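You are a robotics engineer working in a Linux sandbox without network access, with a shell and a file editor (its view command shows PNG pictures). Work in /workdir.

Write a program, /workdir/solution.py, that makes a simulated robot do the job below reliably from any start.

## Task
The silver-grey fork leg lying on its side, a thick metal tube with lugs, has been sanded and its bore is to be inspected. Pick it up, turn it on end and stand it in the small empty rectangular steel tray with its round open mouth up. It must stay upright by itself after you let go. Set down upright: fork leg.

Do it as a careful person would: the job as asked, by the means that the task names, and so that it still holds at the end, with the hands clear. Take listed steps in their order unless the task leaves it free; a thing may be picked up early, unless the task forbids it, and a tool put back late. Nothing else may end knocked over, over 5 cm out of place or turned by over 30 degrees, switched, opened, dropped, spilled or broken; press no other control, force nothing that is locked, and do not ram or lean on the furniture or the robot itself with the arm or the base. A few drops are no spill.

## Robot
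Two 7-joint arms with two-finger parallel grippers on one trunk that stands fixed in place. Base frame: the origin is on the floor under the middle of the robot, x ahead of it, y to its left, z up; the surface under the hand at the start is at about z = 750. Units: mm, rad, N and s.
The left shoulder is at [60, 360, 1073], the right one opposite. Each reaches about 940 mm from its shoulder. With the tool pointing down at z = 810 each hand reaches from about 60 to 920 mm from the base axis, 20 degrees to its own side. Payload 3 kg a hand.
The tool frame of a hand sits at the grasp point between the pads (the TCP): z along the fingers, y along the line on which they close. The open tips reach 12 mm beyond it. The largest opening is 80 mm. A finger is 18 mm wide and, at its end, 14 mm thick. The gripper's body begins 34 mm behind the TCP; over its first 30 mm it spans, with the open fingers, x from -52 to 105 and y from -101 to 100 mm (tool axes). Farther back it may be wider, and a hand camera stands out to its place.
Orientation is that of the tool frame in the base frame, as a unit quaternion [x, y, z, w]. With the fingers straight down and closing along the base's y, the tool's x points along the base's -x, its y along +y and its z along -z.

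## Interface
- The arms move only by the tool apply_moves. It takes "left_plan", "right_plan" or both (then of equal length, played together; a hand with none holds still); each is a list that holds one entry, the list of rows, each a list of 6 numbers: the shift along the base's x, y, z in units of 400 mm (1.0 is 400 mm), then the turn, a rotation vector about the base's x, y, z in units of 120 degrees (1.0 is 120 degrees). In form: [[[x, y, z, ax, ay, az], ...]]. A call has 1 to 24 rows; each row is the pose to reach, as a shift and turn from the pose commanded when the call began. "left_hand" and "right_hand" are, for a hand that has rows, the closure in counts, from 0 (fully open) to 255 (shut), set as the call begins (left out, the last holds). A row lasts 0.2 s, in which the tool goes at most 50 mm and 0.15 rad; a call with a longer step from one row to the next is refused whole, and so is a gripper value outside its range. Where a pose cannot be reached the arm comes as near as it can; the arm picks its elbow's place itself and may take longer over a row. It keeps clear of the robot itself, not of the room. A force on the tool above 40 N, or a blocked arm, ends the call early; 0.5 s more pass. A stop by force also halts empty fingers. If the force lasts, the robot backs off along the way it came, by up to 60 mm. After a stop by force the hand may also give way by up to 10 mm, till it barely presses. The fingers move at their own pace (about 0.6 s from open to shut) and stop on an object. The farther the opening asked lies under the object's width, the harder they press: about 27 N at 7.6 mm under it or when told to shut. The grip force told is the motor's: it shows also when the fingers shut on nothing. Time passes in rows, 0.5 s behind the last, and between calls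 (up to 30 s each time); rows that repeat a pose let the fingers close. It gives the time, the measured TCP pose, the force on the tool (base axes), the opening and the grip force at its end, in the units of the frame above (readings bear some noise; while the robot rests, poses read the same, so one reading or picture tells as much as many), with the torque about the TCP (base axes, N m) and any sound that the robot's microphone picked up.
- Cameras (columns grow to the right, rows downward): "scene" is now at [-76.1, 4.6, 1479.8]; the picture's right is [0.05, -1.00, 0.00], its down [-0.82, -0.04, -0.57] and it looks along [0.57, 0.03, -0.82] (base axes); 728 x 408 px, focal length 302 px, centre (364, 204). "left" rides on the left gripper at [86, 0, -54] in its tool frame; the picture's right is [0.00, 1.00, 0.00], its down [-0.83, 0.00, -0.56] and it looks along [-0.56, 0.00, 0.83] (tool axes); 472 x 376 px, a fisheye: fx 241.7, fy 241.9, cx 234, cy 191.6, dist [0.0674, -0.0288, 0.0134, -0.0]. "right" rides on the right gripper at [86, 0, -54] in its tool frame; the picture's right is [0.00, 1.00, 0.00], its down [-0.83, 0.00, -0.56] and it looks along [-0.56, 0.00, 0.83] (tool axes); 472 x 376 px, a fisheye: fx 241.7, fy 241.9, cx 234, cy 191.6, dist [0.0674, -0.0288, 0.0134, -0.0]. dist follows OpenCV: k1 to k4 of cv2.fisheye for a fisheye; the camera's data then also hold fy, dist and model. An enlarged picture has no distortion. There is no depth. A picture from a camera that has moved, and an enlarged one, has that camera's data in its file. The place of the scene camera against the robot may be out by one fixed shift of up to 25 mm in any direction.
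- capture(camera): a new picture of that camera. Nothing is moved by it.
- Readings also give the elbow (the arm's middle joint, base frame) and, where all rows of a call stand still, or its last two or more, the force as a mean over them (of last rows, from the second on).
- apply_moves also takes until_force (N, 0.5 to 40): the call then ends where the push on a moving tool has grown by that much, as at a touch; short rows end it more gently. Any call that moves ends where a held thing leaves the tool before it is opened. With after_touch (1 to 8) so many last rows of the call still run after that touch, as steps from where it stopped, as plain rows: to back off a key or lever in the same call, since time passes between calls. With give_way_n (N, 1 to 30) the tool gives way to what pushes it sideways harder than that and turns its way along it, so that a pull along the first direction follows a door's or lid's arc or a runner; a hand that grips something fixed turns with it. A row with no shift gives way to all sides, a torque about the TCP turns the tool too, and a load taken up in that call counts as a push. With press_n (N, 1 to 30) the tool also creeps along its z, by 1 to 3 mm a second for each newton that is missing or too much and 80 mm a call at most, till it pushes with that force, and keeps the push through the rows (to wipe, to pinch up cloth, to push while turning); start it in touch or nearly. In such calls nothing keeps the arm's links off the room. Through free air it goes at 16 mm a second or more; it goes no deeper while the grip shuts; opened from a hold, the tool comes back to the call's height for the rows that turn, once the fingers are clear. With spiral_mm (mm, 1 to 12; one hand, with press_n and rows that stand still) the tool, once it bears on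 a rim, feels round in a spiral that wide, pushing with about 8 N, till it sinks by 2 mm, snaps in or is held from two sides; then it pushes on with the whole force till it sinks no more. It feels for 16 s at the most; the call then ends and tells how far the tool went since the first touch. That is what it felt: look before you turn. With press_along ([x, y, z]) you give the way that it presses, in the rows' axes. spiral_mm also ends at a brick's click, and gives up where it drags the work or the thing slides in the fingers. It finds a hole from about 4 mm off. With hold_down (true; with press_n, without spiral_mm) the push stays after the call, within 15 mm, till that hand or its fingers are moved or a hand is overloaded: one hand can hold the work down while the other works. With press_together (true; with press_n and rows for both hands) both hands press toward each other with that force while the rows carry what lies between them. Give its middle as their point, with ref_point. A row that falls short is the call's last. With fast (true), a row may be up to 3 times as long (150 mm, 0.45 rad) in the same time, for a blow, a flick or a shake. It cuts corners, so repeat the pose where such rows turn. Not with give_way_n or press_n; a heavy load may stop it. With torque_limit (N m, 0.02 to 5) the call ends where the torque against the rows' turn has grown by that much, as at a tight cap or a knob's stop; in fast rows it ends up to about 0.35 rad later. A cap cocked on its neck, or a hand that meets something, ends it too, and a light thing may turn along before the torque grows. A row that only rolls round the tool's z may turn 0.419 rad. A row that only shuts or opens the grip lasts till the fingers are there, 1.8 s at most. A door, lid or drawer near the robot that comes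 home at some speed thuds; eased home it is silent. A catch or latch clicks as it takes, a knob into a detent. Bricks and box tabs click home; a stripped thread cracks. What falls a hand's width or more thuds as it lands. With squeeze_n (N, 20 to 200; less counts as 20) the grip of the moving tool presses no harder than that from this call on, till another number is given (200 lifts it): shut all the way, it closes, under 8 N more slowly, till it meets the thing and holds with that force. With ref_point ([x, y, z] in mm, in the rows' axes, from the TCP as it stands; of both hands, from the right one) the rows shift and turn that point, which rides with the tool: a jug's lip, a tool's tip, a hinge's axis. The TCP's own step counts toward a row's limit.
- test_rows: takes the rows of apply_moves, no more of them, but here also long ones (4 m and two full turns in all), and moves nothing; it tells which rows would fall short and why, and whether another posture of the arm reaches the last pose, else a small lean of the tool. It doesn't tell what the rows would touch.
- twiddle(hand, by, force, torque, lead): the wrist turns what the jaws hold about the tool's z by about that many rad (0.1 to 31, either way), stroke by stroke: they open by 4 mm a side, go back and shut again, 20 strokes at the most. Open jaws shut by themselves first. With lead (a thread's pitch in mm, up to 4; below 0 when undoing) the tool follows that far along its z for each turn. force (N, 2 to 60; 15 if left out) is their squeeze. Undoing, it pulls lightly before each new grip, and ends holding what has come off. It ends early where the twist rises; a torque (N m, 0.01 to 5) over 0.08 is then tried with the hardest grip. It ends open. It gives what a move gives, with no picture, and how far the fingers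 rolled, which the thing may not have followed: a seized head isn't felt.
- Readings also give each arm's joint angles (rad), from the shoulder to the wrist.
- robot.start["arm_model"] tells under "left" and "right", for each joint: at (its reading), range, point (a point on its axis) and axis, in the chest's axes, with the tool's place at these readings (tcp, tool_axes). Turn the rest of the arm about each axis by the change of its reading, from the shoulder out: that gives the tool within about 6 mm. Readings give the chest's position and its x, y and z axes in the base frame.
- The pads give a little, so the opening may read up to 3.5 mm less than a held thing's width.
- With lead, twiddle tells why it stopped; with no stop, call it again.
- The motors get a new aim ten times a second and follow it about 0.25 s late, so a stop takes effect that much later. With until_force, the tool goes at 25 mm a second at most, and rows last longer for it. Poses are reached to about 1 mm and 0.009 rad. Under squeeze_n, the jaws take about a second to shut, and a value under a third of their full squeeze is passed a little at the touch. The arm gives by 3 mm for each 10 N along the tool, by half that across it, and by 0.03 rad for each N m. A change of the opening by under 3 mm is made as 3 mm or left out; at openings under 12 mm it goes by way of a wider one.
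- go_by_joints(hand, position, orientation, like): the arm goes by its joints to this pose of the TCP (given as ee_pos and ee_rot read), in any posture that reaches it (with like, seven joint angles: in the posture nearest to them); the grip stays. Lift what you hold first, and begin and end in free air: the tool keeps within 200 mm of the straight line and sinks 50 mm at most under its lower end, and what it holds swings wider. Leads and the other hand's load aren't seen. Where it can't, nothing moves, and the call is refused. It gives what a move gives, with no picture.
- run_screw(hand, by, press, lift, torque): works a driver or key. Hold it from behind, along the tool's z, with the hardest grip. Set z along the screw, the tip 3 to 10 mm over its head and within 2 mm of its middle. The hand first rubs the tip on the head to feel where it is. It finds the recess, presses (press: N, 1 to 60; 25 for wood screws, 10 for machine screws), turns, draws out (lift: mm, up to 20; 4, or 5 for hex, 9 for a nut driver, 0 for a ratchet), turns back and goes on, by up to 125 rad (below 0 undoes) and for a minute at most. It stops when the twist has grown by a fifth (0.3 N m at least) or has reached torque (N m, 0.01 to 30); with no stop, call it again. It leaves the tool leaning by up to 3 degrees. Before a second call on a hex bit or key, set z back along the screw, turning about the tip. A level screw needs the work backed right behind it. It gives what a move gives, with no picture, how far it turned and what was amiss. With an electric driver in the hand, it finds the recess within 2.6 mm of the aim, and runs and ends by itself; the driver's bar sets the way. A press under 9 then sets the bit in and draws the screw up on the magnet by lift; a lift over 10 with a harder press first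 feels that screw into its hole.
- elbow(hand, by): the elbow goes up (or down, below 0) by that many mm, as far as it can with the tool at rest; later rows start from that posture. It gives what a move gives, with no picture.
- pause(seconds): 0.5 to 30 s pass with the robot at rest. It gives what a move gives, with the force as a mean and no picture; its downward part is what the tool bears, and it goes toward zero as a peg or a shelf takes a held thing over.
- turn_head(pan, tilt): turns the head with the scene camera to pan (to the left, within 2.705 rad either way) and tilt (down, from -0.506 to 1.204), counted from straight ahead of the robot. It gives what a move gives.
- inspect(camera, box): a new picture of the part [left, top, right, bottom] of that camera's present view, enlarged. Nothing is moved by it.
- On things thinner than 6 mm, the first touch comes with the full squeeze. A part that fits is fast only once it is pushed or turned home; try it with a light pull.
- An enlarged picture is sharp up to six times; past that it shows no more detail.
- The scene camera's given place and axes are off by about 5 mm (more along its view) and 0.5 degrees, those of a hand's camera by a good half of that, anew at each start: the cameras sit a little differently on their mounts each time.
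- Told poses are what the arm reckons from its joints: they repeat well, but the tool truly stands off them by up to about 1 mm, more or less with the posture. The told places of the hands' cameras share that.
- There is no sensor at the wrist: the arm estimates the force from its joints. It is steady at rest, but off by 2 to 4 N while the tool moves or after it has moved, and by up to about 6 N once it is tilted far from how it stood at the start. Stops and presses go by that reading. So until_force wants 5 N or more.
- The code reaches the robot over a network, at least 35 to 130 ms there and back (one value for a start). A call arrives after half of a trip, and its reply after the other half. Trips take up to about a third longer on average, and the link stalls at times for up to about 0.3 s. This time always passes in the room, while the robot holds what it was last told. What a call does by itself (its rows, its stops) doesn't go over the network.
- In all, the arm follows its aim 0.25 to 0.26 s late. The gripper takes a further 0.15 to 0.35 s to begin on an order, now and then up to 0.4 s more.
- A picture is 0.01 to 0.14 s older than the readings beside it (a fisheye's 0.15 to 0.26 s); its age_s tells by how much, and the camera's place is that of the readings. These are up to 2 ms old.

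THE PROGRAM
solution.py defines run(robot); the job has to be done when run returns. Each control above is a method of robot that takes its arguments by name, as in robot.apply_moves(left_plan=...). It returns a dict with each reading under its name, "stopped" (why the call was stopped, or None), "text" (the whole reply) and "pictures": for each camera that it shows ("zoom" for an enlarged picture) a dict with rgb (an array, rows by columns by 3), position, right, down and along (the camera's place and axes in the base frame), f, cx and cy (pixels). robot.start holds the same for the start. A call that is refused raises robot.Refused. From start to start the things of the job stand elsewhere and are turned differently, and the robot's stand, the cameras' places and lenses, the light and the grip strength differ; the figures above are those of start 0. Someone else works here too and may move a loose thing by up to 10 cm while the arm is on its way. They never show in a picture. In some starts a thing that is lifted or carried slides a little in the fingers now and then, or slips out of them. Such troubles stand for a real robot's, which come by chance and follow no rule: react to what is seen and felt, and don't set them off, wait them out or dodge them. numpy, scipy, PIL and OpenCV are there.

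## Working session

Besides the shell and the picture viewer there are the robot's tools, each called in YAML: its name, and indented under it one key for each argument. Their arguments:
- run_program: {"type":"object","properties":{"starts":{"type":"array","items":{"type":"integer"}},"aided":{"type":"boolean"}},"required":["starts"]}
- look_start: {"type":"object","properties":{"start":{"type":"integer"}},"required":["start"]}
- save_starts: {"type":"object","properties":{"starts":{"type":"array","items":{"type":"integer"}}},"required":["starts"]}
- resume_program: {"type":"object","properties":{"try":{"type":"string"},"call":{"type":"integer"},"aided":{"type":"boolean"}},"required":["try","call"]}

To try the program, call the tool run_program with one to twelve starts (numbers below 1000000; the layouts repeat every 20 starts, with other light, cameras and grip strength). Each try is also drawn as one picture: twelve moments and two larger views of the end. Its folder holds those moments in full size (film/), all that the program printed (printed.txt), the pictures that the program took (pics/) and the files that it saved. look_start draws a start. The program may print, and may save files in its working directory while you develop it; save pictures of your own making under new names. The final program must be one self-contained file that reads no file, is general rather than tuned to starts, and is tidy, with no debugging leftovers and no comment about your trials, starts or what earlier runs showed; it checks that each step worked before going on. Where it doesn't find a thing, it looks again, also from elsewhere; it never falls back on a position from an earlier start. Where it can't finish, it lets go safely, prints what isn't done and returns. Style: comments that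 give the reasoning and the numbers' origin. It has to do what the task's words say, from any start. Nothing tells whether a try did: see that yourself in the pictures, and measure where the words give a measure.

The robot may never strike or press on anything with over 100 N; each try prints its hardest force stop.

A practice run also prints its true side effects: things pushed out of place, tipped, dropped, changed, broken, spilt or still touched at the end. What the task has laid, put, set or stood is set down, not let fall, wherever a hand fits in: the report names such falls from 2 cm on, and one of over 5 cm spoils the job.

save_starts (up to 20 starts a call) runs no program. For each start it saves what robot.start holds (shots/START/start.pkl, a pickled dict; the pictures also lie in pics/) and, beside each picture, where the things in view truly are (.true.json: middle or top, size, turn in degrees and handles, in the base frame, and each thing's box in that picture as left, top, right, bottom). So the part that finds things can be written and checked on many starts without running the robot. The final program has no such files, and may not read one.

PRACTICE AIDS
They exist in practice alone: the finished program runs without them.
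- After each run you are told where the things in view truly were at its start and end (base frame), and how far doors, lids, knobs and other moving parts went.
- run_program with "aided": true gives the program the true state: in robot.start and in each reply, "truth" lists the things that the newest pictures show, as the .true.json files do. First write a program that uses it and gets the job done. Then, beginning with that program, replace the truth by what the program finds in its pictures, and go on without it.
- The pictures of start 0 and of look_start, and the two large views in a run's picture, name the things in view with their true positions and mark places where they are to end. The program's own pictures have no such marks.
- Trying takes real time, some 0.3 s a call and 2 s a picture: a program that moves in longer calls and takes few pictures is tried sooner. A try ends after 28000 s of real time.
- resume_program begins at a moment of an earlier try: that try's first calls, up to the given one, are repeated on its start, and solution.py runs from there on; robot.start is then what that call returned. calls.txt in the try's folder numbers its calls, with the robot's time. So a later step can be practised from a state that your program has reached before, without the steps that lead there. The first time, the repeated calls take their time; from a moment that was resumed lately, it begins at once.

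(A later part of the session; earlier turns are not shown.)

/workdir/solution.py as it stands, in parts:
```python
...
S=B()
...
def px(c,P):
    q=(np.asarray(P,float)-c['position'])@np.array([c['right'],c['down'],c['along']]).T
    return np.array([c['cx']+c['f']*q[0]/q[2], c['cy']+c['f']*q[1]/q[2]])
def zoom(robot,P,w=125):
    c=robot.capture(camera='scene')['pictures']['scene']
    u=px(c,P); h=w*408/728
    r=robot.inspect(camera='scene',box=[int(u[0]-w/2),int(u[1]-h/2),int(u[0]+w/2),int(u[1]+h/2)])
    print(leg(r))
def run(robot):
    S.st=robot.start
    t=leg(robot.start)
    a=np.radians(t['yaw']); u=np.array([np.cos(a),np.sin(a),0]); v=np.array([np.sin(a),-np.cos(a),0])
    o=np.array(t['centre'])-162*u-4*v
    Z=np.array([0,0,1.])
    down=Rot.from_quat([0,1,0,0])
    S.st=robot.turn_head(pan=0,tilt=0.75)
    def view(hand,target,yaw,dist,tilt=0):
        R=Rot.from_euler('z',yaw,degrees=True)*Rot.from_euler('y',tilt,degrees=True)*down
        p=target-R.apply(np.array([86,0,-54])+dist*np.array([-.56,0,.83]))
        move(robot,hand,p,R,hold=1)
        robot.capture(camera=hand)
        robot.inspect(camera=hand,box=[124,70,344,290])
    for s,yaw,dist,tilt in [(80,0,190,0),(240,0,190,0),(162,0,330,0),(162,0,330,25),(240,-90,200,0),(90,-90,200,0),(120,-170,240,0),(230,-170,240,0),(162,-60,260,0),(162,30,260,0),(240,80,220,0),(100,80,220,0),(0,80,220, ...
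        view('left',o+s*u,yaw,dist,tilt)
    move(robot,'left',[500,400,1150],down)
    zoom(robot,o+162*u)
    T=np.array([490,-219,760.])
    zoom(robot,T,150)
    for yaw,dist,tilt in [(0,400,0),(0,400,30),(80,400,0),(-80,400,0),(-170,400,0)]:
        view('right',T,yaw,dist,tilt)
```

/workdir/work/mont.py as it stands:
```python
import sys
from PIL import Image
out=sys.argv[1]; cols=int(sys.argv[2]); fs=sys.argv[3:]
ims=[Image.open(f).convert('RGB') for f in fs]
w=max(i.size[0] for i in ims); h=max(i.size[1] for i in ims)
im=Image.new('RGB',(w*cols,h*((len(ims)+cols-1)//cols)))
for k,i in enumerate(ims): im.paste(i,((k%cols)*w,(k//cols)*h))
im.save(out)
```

View /workdir/work/a.png

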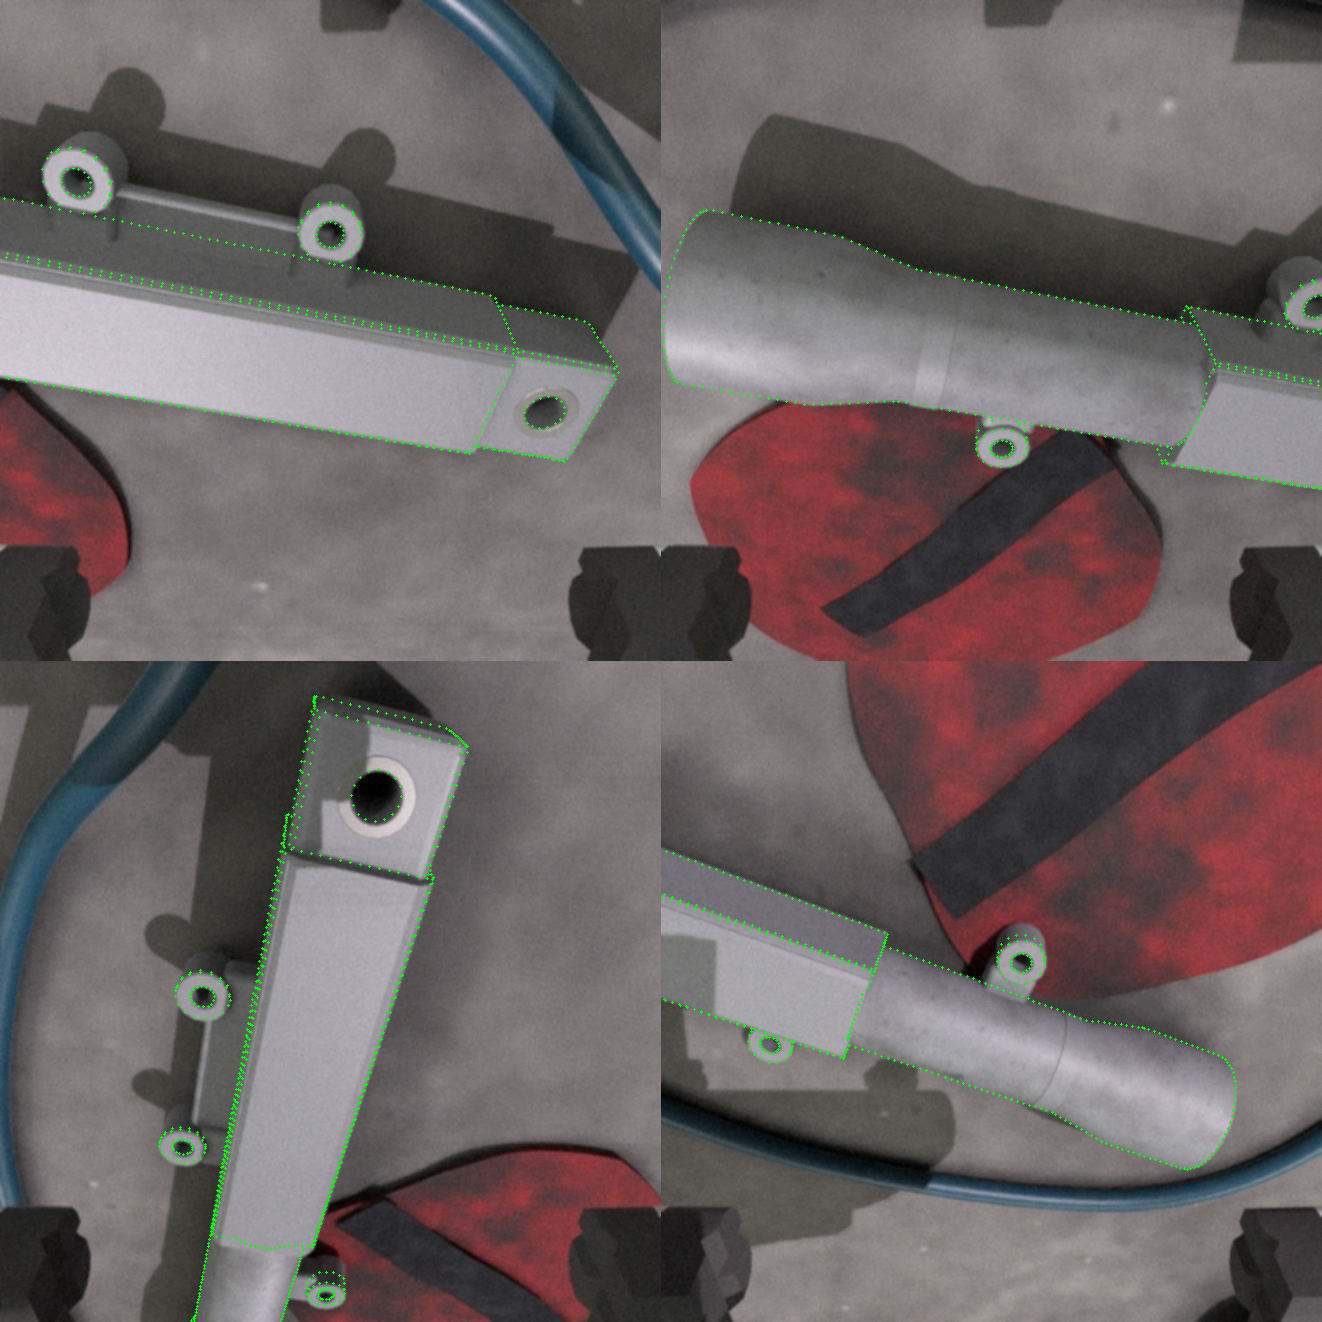

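```bash
cd /workdir; cp runs/003_start0/solution.py solution.py; python3 - <<'EOF'
s=open('solution.py').read()
s=s.replace("o=np.array(t['centre'])-162*u-4*v","o=np.array(t['centre'])-162*u").replace("g=o+168*u; g[2]=772","g=o+178*u; g[2]=773")
s=s.replace("    u=px(c,P); h=w*408/728\n","    u=px(c,P); h=w*408/728; u=np.clip(u,[w/2+1,h/2+1],[727-w/2,407-h/2])\n")
s=s.replace("    Z=np.array([0,0,1.])\n","    Z=np.array([0,0,1.]); S.st=robot.turn_head(pan=0,tilt=0.7)\n")
open('solution.py','w').write(s)
EOF
```

```text
(no output)
```

run_program:
  starts: [0]
  aided: true

```text
start 0: the program ran to its end; ended at 41 s after 45 calls; force stops 0; side effects: fork leg is still touched; picture: runs/005_start0/film.png
truly, at the start (base frame, mm): fork leg middle [775.0, 146.0, 772.0], turned -103.0 degrees; small steel tray top [490.0, -219.0, 754.0], turned -15.0 degrees; small steel tray middle [490.0, -219.0, 766.0], turned -15.0 degrees; 14 mm socket middle [723.0, 418.0, 769.0], turned -90.0 degrees; red screwdriver middle [677.0, 480.0, 770.0], turned -32.0 degrees; blue pliers middle [773.0, 492.0, 764.0], turned 16.0 degrees; club hammer middle [812.0, 557.0, 789.0], turned -163.0 degrees; blue pliers handle middle [750.0, 507.0, 763.0], turned to 0.0 degrees (shut 0.0, open 30.0); T-handle socket wrench middle [788.0, 477.0, 765.0], turned -149.0 degrees; wrench battery middle [742.0, -410.0, 784.0], turned -133.0 degrees; ratchet handle middle [729.0, 572.0, 804.0], turned -165.0 degrees; tool tray middle [794.0, 523.0, 775.0], turned -143.0 degrees; emery cloth strip middle [864.0, 55.0, 757.0], its own corners [[798.0, 98.0, 757.0], [906.0, -9.0, 756.0], [927.0, 9.0, 757.0], [819.0, 116.0, 757.0]], 100% lying open; 10 mm spanner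 middle [837.0, 493.0, 756.0], turned -143.0 degrees; round red rag middle [871.0, 44.0, 753.0], its own corners [[777.0, 88.0, 753.0], [829.0, -47.0, 753.0], [961.0, 2.0, 753.0], [915.0, 137.0, 753.0]], 100% lying open; 12 mm spanner middle [819.0, 519.0, 756.0], turned -142.0 degrees
truly, at the end (base frame, mm): fork leg middle [471.0, -154.0, 883.0], turned -97.0 degrees; small steel tray top [490.0, -219.0, 754.0], turned -15.0 degrees; small steel tray middle [490.0, -219.0, 766.0], turned -15.0 degrees; wrench battery middle [742.0, -410.0, 784.0], turned -133.0 degrees
truly, parts that move: blue pliers handle turns from 0 (shut) to 30 (open) degrees: 0 at the start, 0 to 0 on the way, 0 at the end; wrench battery release key turns from 0 (shut) to 12 (open) degrees: -0 at the start, -0 to -0 on the way, -0 at the end; wrench trigger slides from 0 (shut) to 7 (open) mm: -0 at the start, -0 to -0 on the way, -0 at the end
5, -0.047, 1.288, 0.051, 0.939, 1.628] None
p t 19.4 [771.4, 130.8, 833.4] F [-0.1, -1.2, -7.7] M [-0.04, 0.07, 0.08] gap 38.9 26.4 q [0.346, 0.915, -0.047, 1.288, 0.051, 0.939, 1.628] None
{'name': 'fork leg', 'centre': [775.0, 145.0, 829.0], 'size': [49.0, 88.0, 324.0], 'yaw': -102.0, 'tilt': 79, 'foot_top_z': [774.0, 884.0]}
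mv t 24.2 [772.2, 130.7, 992.3] F [1.8, 0.1, -7.4] M [0.02, -0.01, 0.24] gap 38.9 26.9 q [-0.318, 1.115, 0.611, 1.103, 0.976, 1.504, 1.094] None
p t 25.8 [772.3, 130.7, 992.3] F [2.8, 0.5, -8.5] M [-0.03, 0.04, 0.17] gap 38.9 27.4 q [-0.318, 1.117, 0.613, 1.103, 0.977, 1.504, 1.094] None
{'name': 'fork leg', 'centre': [772.0, 127.0, 978.0], 'size': [49.0, 88.0, 324.0], 'yaw': -103.0, 'tilt': 11, 'foot_top_z': [815.0, 1142.0]}
mv t 29.7 [489.1, -218.9, 984.4] F [1.1, 0.2, -6.2] M [0.23, -0.07, 0.43] gap 38.9 26.9 q [-0.056, 0.801, 1.005, 1.934, 2.47, 0.665, -0.152] None
p t 31.2 [489.1, -219.0, 984.3] F [1.6, 0.6, -6.5] M [0.16, -0.08, 0.34] gap 38.9 27.1 q [-0.056, 0.799, 1.005, 1.934, 2.475, 0.665, -0.154] None
{'name': 'fork leg', 'centre': [491.0, -223.0, 970.0], 'size': [49.0, 88.0, 324.0], 'yaw': -73.0, 'tilt': 11, 'foot_top_z': [806.0, 1134.0]}
mv t 32.8 [489.8, -219.2, 939.0] F [1.3, -0.9, -6.4] M [0.13, -0.02, 0.42] gap 38.9 27.3 q [-0.021, 0.895, 0.951, 1.915, 2.44, 0.712, -0.199] None
mv t 34.8 [490.6, -218.9, 930.1] F [2.3, -0.7, -4.1] M [0.15, 0.0, 0.45] gap 38.9 27.4 q [-0.012, 0.909, 0.935, 1.909, 2.429, 0.724, -0.209] stopped in row 7 (left hand): the force on the tool changed by as much as was asked; the commanded pose now lies on the row's line, as far along as the tool got
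p t 36.3 [490.6, -219.0, 930.1] F [2.0, -0.9, -5.0] M [0.15, 0.02, 0.46] gap 38.9 27.4 q [-0.012, 0.909, 0.935, 1.908, 2.429, 0.724, -0.209] None
{'name': 'fork leg', 'centre': [492.0, -223.0, 916.0], 'size': [49.0, 88.0, 324.0], 'yaw': -73.0, 'tilt': 11, 'foot_top_z': [752.0, 1080.0]}
mv t 38.5 [490.6, -219.0, 930.0] F [2.1, 0.3, -1.1] M [0.03, -0.03, 0.38] gap 79.9 0.1 q [-0.01, 0.908, 0.935, 1.906, 2.433, 0.714, -0.204] None
{'name': 'fork leg', 'centre': [491.0, -219.0, 915.0], 'size': [49.0, 88.0, 324.0], 'yaw': -73.0, 'tilt': 13, 'foot_top_z': [752.0, 1079.0]}
mv t 41.1 [454.6, -104.6, 929.6] F [3.2, 0.6, -1.8] M [0.16, 0.14, 0.24] gap 79.9 0.2 q [-0.335, 0.731, 1.028, 2.302, 2.36, 0.871, -0.178] None
{'name': 'fork leg', 'centre': [471.0, -154.0, 883.0], 'size': [49.0, 88.0, 324.0], 'yaw': -97.0, 'tilt': 44, 'foot_top_z': [743.0, 1024.0]}
```

```bash
cd /workdir; cut -c1-250 runs/005_start0/printed.txt; ls runs/005_start0/pics | grep png | tr '\n' ' '
```

```text
mv t 3.7 [449.1, -550.7, 1150.0] F [0.1, -0.7, -0.1] M [0.24, -0.17, -0.07] gap 79.9 0.2 q [-0.077, -0.419, -0.326, 2.276, -0.136, 1.269, -0.335] None
mv t 6.5 [771.2, 131.0, 923.5] F [0.5, -0.6, -0.1] M [0.07, 0.07, 0.09] gap 79.9 0.0 q [0.342, 0.791, -0.044, 1.265, 0.033, 1.093, 1.642] None
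mv t 7.7 [771.7, 130.4, 823.0] F [-0.1, -0.6, 0.7] M [0.09, 0.04, 0.08] gap 79.9 0.1 q [0.34, 0.934, -0.04, 1.283, 0.045, 0.923, 1.63] None
mv t 10.3 [771.2, 130.2, 772.6] F [1.7, 0.6, 0.0] M [0.05, 0.27, 0.2] gap 79.9 0.1 q [0.34, 1.03, -0.04, 1.248, 0.051, 0.864, 1.628] None
{'name': 'fork leg', 'centre': [775.0, 146.0, 772.0], 'size': [49.0, 88.0, 324.0], 'yaw': -103.0, 'tilt': 89, 'foot_top_z': [745.0, 799.0]}
p t 12.1 [771.2, 130.1, 772.8] F [1.6, 0.5, 0.0] M [0.06, 0.25, 0.2] gap 79.9 0.1 q [0.34, 1.028, -0.04, 1.248, 0.051, 0.864, 1.628] None
mv t 14.1 [771.3, 130.2, 772.7] F [-0.1, 1.6, 0.3] M [0.21, 0.2, 0.29] gap 38.9 26.3 q [0.346, 1.031, -0.045, 1.243, 0.045, 0.869, 1.635] None
{'name': 'fork leg', 'centre': [775.0, 145.0, 772.0], 'size': [49.0, 88.0, 324.0], 'yaw': -102.0, 'tilt': 89, 'foot_top_z': [745.0, 799.0]}
p t 15.8 [771.3, 130.1, 772.7] F [0.9, 0.4, 0.5] M [0.22, 0.21, 0.26] gap 38.9 27.5 q [0.346, 1.031, -0.045, 1.244, 0.045, 0.869, 1.635] None
mv t 17.8 [771.4, 130.7, 833.5] F [-0.1, -1.2, -7.6] M [-0.05, 0.07, 0.08] gap 38.9 27.1 q [0.346, 0.915, -0.047, 1.288, 0.051, 0.939, 1.628] None
p t 19.4 [771.4, 130.8, 833.4] F [-0.1, -1.2, -7.7] M [-0.04, 0.07, 0.08] gap 38.9 26.4 q [0.346, 0.915, -0.047, 1.288, 0.051, 0.939, 1.628] None
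{'name': 'fork leg', 'centre': [775.0, 145.0, 829.0], 'size': [49.0, 88.0, 324.0], 'yaw': -102.0, 'tilt': 79, 'foot_top_z': [774.0, 884.0]}
mv t 24.2 [772.2, 130.7, 992.3] F [1.8, 0.1, -7.4] M [0.02, -0.01, 0.24] gap 38.9 26.9 q [-0.318, 1.115, 0.611, 1.103, 0.976, 1.504, 1.094] None
p t 25.8 [772.3, 130.7, 992.3] F [2.8, 0.5, -8.5] M [-0.03, 0.04, 0.17] gap 38.9 27.4 q [-0.318, 1.117, 0.613, 1.103, 0.977, 1.504, 1.094] None
{'name': 'fork leg', 'centre': [772.0, 127.0, 978.0], 'size': [49.0, 88.0, 324.0], 'yaw': -103.0, 'tilt': 11, 'foot_top_z': [815.0, 1142.0]}
mv t 29.7 [489.1, -218.9, 984.4] F [1.1, 0.2, -6.2] M [0.23, -0.07, 0.43] gap 38.9 26.9 q [-0.056, 0.801, 1.005, 1.934, 2.47, 0.665, -0.152] None
p t 31.2 [489.1, -219.0, 984.3] F [1.6, 0.6, -6.5] M [0.16, -0.08, 0.34] gap 38.9 27.1 q [-0.056, 0.799, 1.005, 1.934, 2.475, 0.665, -0.154] None
{'name': 'fork leg', 'centre': [491.0, -223.0, 970.0], 'size': [49.0, 88.0, 324.0], 'yaw': -73.0, 'tilt': 11, 'foot_top_z': [806.0, 1134.0]}
mv t 32.8 [489.8, -219.2, 939.0] F [1.3, -0.9, -6.4] M [0.13, -0.02, 0.42] gap 38.9 27.3 q [-0.021, 0.895, 0.951, 1.915, 2.44, 0.712, -0.199] None
mv t 34.8 [490.6, -218.9, 930.1] F [2.3, -0.7, -4.1] M [0.15, 0.0, 0.45] gap 38.9 27.4 q [-0.012, 0.909, 0.935, 1.909, 2.429, 0.724, -0.209] stopped in row 7 (left hand): the force on the tool changed by as much as was asked; the commanded pose now l
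p t 36.3 [490.6, -219.0, 930.1] F [2.0, -0.9, -5.0] M [0.15, 0.02, 0.46] gap 38.9 27.4 q [-0.012, 0.909, 0.935, 1.908, 2.429, 0.724, -0.209] None
{'name': 'fork leg', 'centre': [492.0, -223.0, 916.0], 'size': [49.0, 88.0, 324.0], 'yaw': -73.0, 'tilt': 11, 'foot_top_z': [752.0, 1080.0]}
mv t 38.5 [490.6, -219.0, 930.0] F [2.1, 0.3, -1.1] M [0.03, -0.03, 0.38] gap 79.9 0.1 q [-0.01, 0.908, 0.935, 1.906, 2.433, 0.714, -0.204] None
{'name': 'fork leg', 'centre': [491.0, -219.0, 915.0], 'size': [49.0, 88.0, 324.0], 'yaw': -73.0, 'tilt': 13, 'foot_top_z': [752.0, 1079.0]}
mv t 41.1 [454.6, -104.6, 929.6] F [3.2, 0.6, -1.8] M [0.16, 0.14, 0.24] gap 79.9 0.2 q [-0.335, 0.731, 1.028, 2.302, 2.36, 0.871, -0.178] None
{'name': 'fork leg', 'centre': [471.0, -154.0, 883.0], 'size': [49.0, 88.0, 324.0], 'yaw': -97.0, 'tilt': 44, 'foot_top_z': [743.0, 1024.0]}
000_left.png 000_right.png 000_scene.png 005_left.png 007_left.png 009_left.png 010_scene.png 011_zoom.png 014_left.png 015_scene.png 016_zoom.png 021_left.png 022_scene.png 023_zoom.png 027_left.png 028_scene.png 029_zoom.png 033_left.png 034_scene.png 035_zoom.png 040_left.png 041_scene.png 042_zoom.png 044_left.png 045_scene.png 046_zoom.png 048_left.png 049_scene.png 050_zoom.png 
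```

```bash
cd /workdir/runs/005_start0/pics; python3 /workdir/work/mont.py /workdir/work/a.png 2 016_zoom.png 023_zoom.png 029_zoom.png 042_zoom.png;  python3 /workdir/work/mont.py /workdir/work/b.png 3 014_left.png 021_left.png 040_left.png
```

```text
(no output)
```

View /workdir/work/a.png

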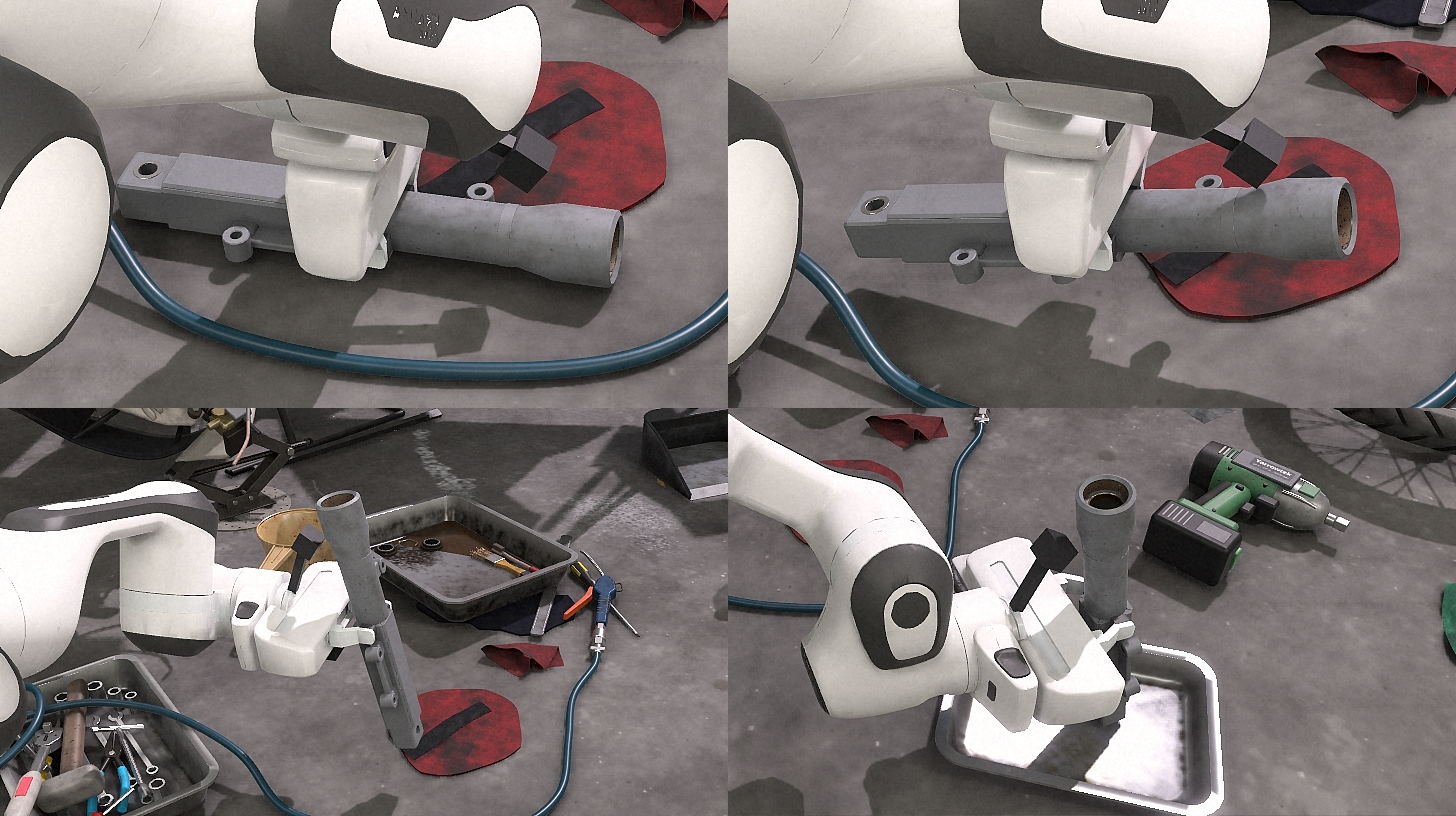

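View /workdir/work/b.png

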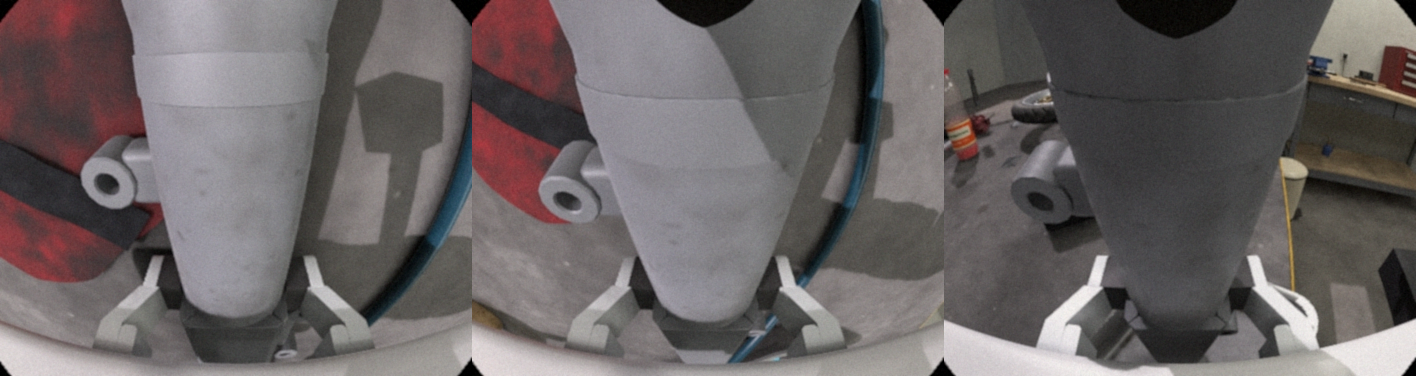

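```bash
cd /workdir; cat > solution.py <<'EOF'
import numpy as np, pickle
from scipy.spatial.transform import Rotation as Rot
class B: pass
S=B(); Z=np.array([0,0,1.])
def get(r,n):
    for t in r.get('truth',[]):
        if t['name']==n and 'centre' in t: return t
def show(tag,r,h='left'):
    t=get(r,'fork leg'); y=get(r,'small steel tray')
    print(tag,'t',r['clock'],r[h+'_ee_pos'],'F',r[h+'_ft_force'],'gap',r[h+'_finger_gap'],r[h+'_grip_force'],'q',np.round(r[h+'_joint angles'],1).tolist(),(r['stopped'] or '')[:70],t and (t['centre'],t['yaw'],t['tilt']),y and y['centre'],[l for l in r['text'].split('\n') if 'sound' in l or 'hear' in l])
def cur(hand): return np.array(S.st[hand+'_ee_pos']),Rot.from_quat(S.st[hand+'_ee_rot'])
def rows_of(hand,poses):
    p0,R0=cur(hand)
    return [list((p-p0)/400)+list((R*R0.inv()).as_rotvec()/np.radians(120)) for p,R in poses]
def play(robot,hand,poses,tag='mv',**kw):
    S.st=robot.apply_moves(**{hand+'_plan':[rows_of(hand,poses)]},**kw); show(tag,S.st,hand); return S.st
def move(robot, hand, p, R, step=40, ang=0.13, hold=0, tag='mv', **kw):
    p0,R0=cur(hand)
    d=np.array(p)-p0; rv=(R*R0.inv()).as_rotvec()
    n=int(max(np.ceil(np.linalg.norm(d)/step),np.ceil(np.linalg.norm(rv)/ang),1))
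    n=min(n,24-hold)
    poses=[(p0+d*(i+1)/n,Rot.from_rotvec(rv*(i+1)/n)*R0) for i in range(n)]
    return play(robot,hand,poses+[poses[-1]]*hold,tag,**kw)
def run(robot):
    S.st=robot.start; show('start',S.st)
    S.st=robot.turn_head(pan=0,tilt=0.7)
    down=Rot.from_quat([0,1,0,0])
    move(robot,'right',[400,-620,1200],down)
    move(robot,'left',[450,450,1150],down)
    r=robot.capture(camera='scene')
    for h in (200,60,0):
        t=get(r,'fork leg')
        a=np.radians(t['yaw']); u=np.array([np.cos(a),np.sin(a),0])
        o=np.array(t['centre'])-162*u
        R=Rot.from_matrix(np.array([u,np.cross(-Z,u),-Z]).T)
        g=o+178*u; g[2]=773
        r=move(robot,'left',g+Z*h,R,step=40 if h else 12,tag='app')
    move(robot,'left',g,R,hold=5,left_hand=255,tag='shut')
    foot=o.copy(); foot[2]=769; ax=np.cross(u,Z)
    pts=np.array([foot-14*Z,foot+32*u-18.4*Z]); poses=[]
    for th in np.linspace(0,88.9,21)[1:]:
        Q=Rot.from_rotvec(ax*np.radians(th)); q=Q.apply(pts-pts[0])+pts[0]
        lift=750.6-q[:,2].min()+65*np.clip((th-55)/33.9,0,1)**2
        poses.append((Q.apply(g-pts[0])+pts[0]+Z*lift,Q*R))
    T=np.array(get(r,'small steel tray')['centre']); T[2]=754
    R3=Rot.from_matrix(np.array([Z,[-1,0,0],[0,-1,0]]).T)*Rot.from_euler('y',1.1,degrees=True)
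    r=robot.test_rows(left_plan=[rows_of('left',poses[3::4]+[(T+Z*240,R3),(T+Z*178,R3),(T+[900,0,178],R3)])]); print(r['text'],list(r))
    play(robot,'left',poses[:7],'up1');play(robot,'left',poses[7:14],'up2');play(robot,'left',poses[14:],'up3')
    robot.capture(camera='left')
    r=move(robot,'left',T+Z*243,R3,ang=0.08,step=30,tag='carry')
    robot.capture(camera='left'); robot.capture(camera='scene')
    if r['stopped']: show('p',robot.pause(seconds=2)); return
    T=np.array(get(r,'small steel tray')['centre']); T[2]=754
    move(robot,'left',T+Z*243,R3,step=15)
    move(robot,'left',T+Z*190,R3,step=15)
    move(robot,'left',T+Z*150,R3,step=2,until_force=6,tag='touch')
    p=np.array(S.st['left_ee_pos'])
    move(robot,'left',p,R3,hold=5,left_hand=0,tag='open')
    move(robot,'left',p-R3.apply([0,0,100]),R3,step=15)
    show('p',robot.pause(seconds=2))
EOF
```

```text
(no output)
```

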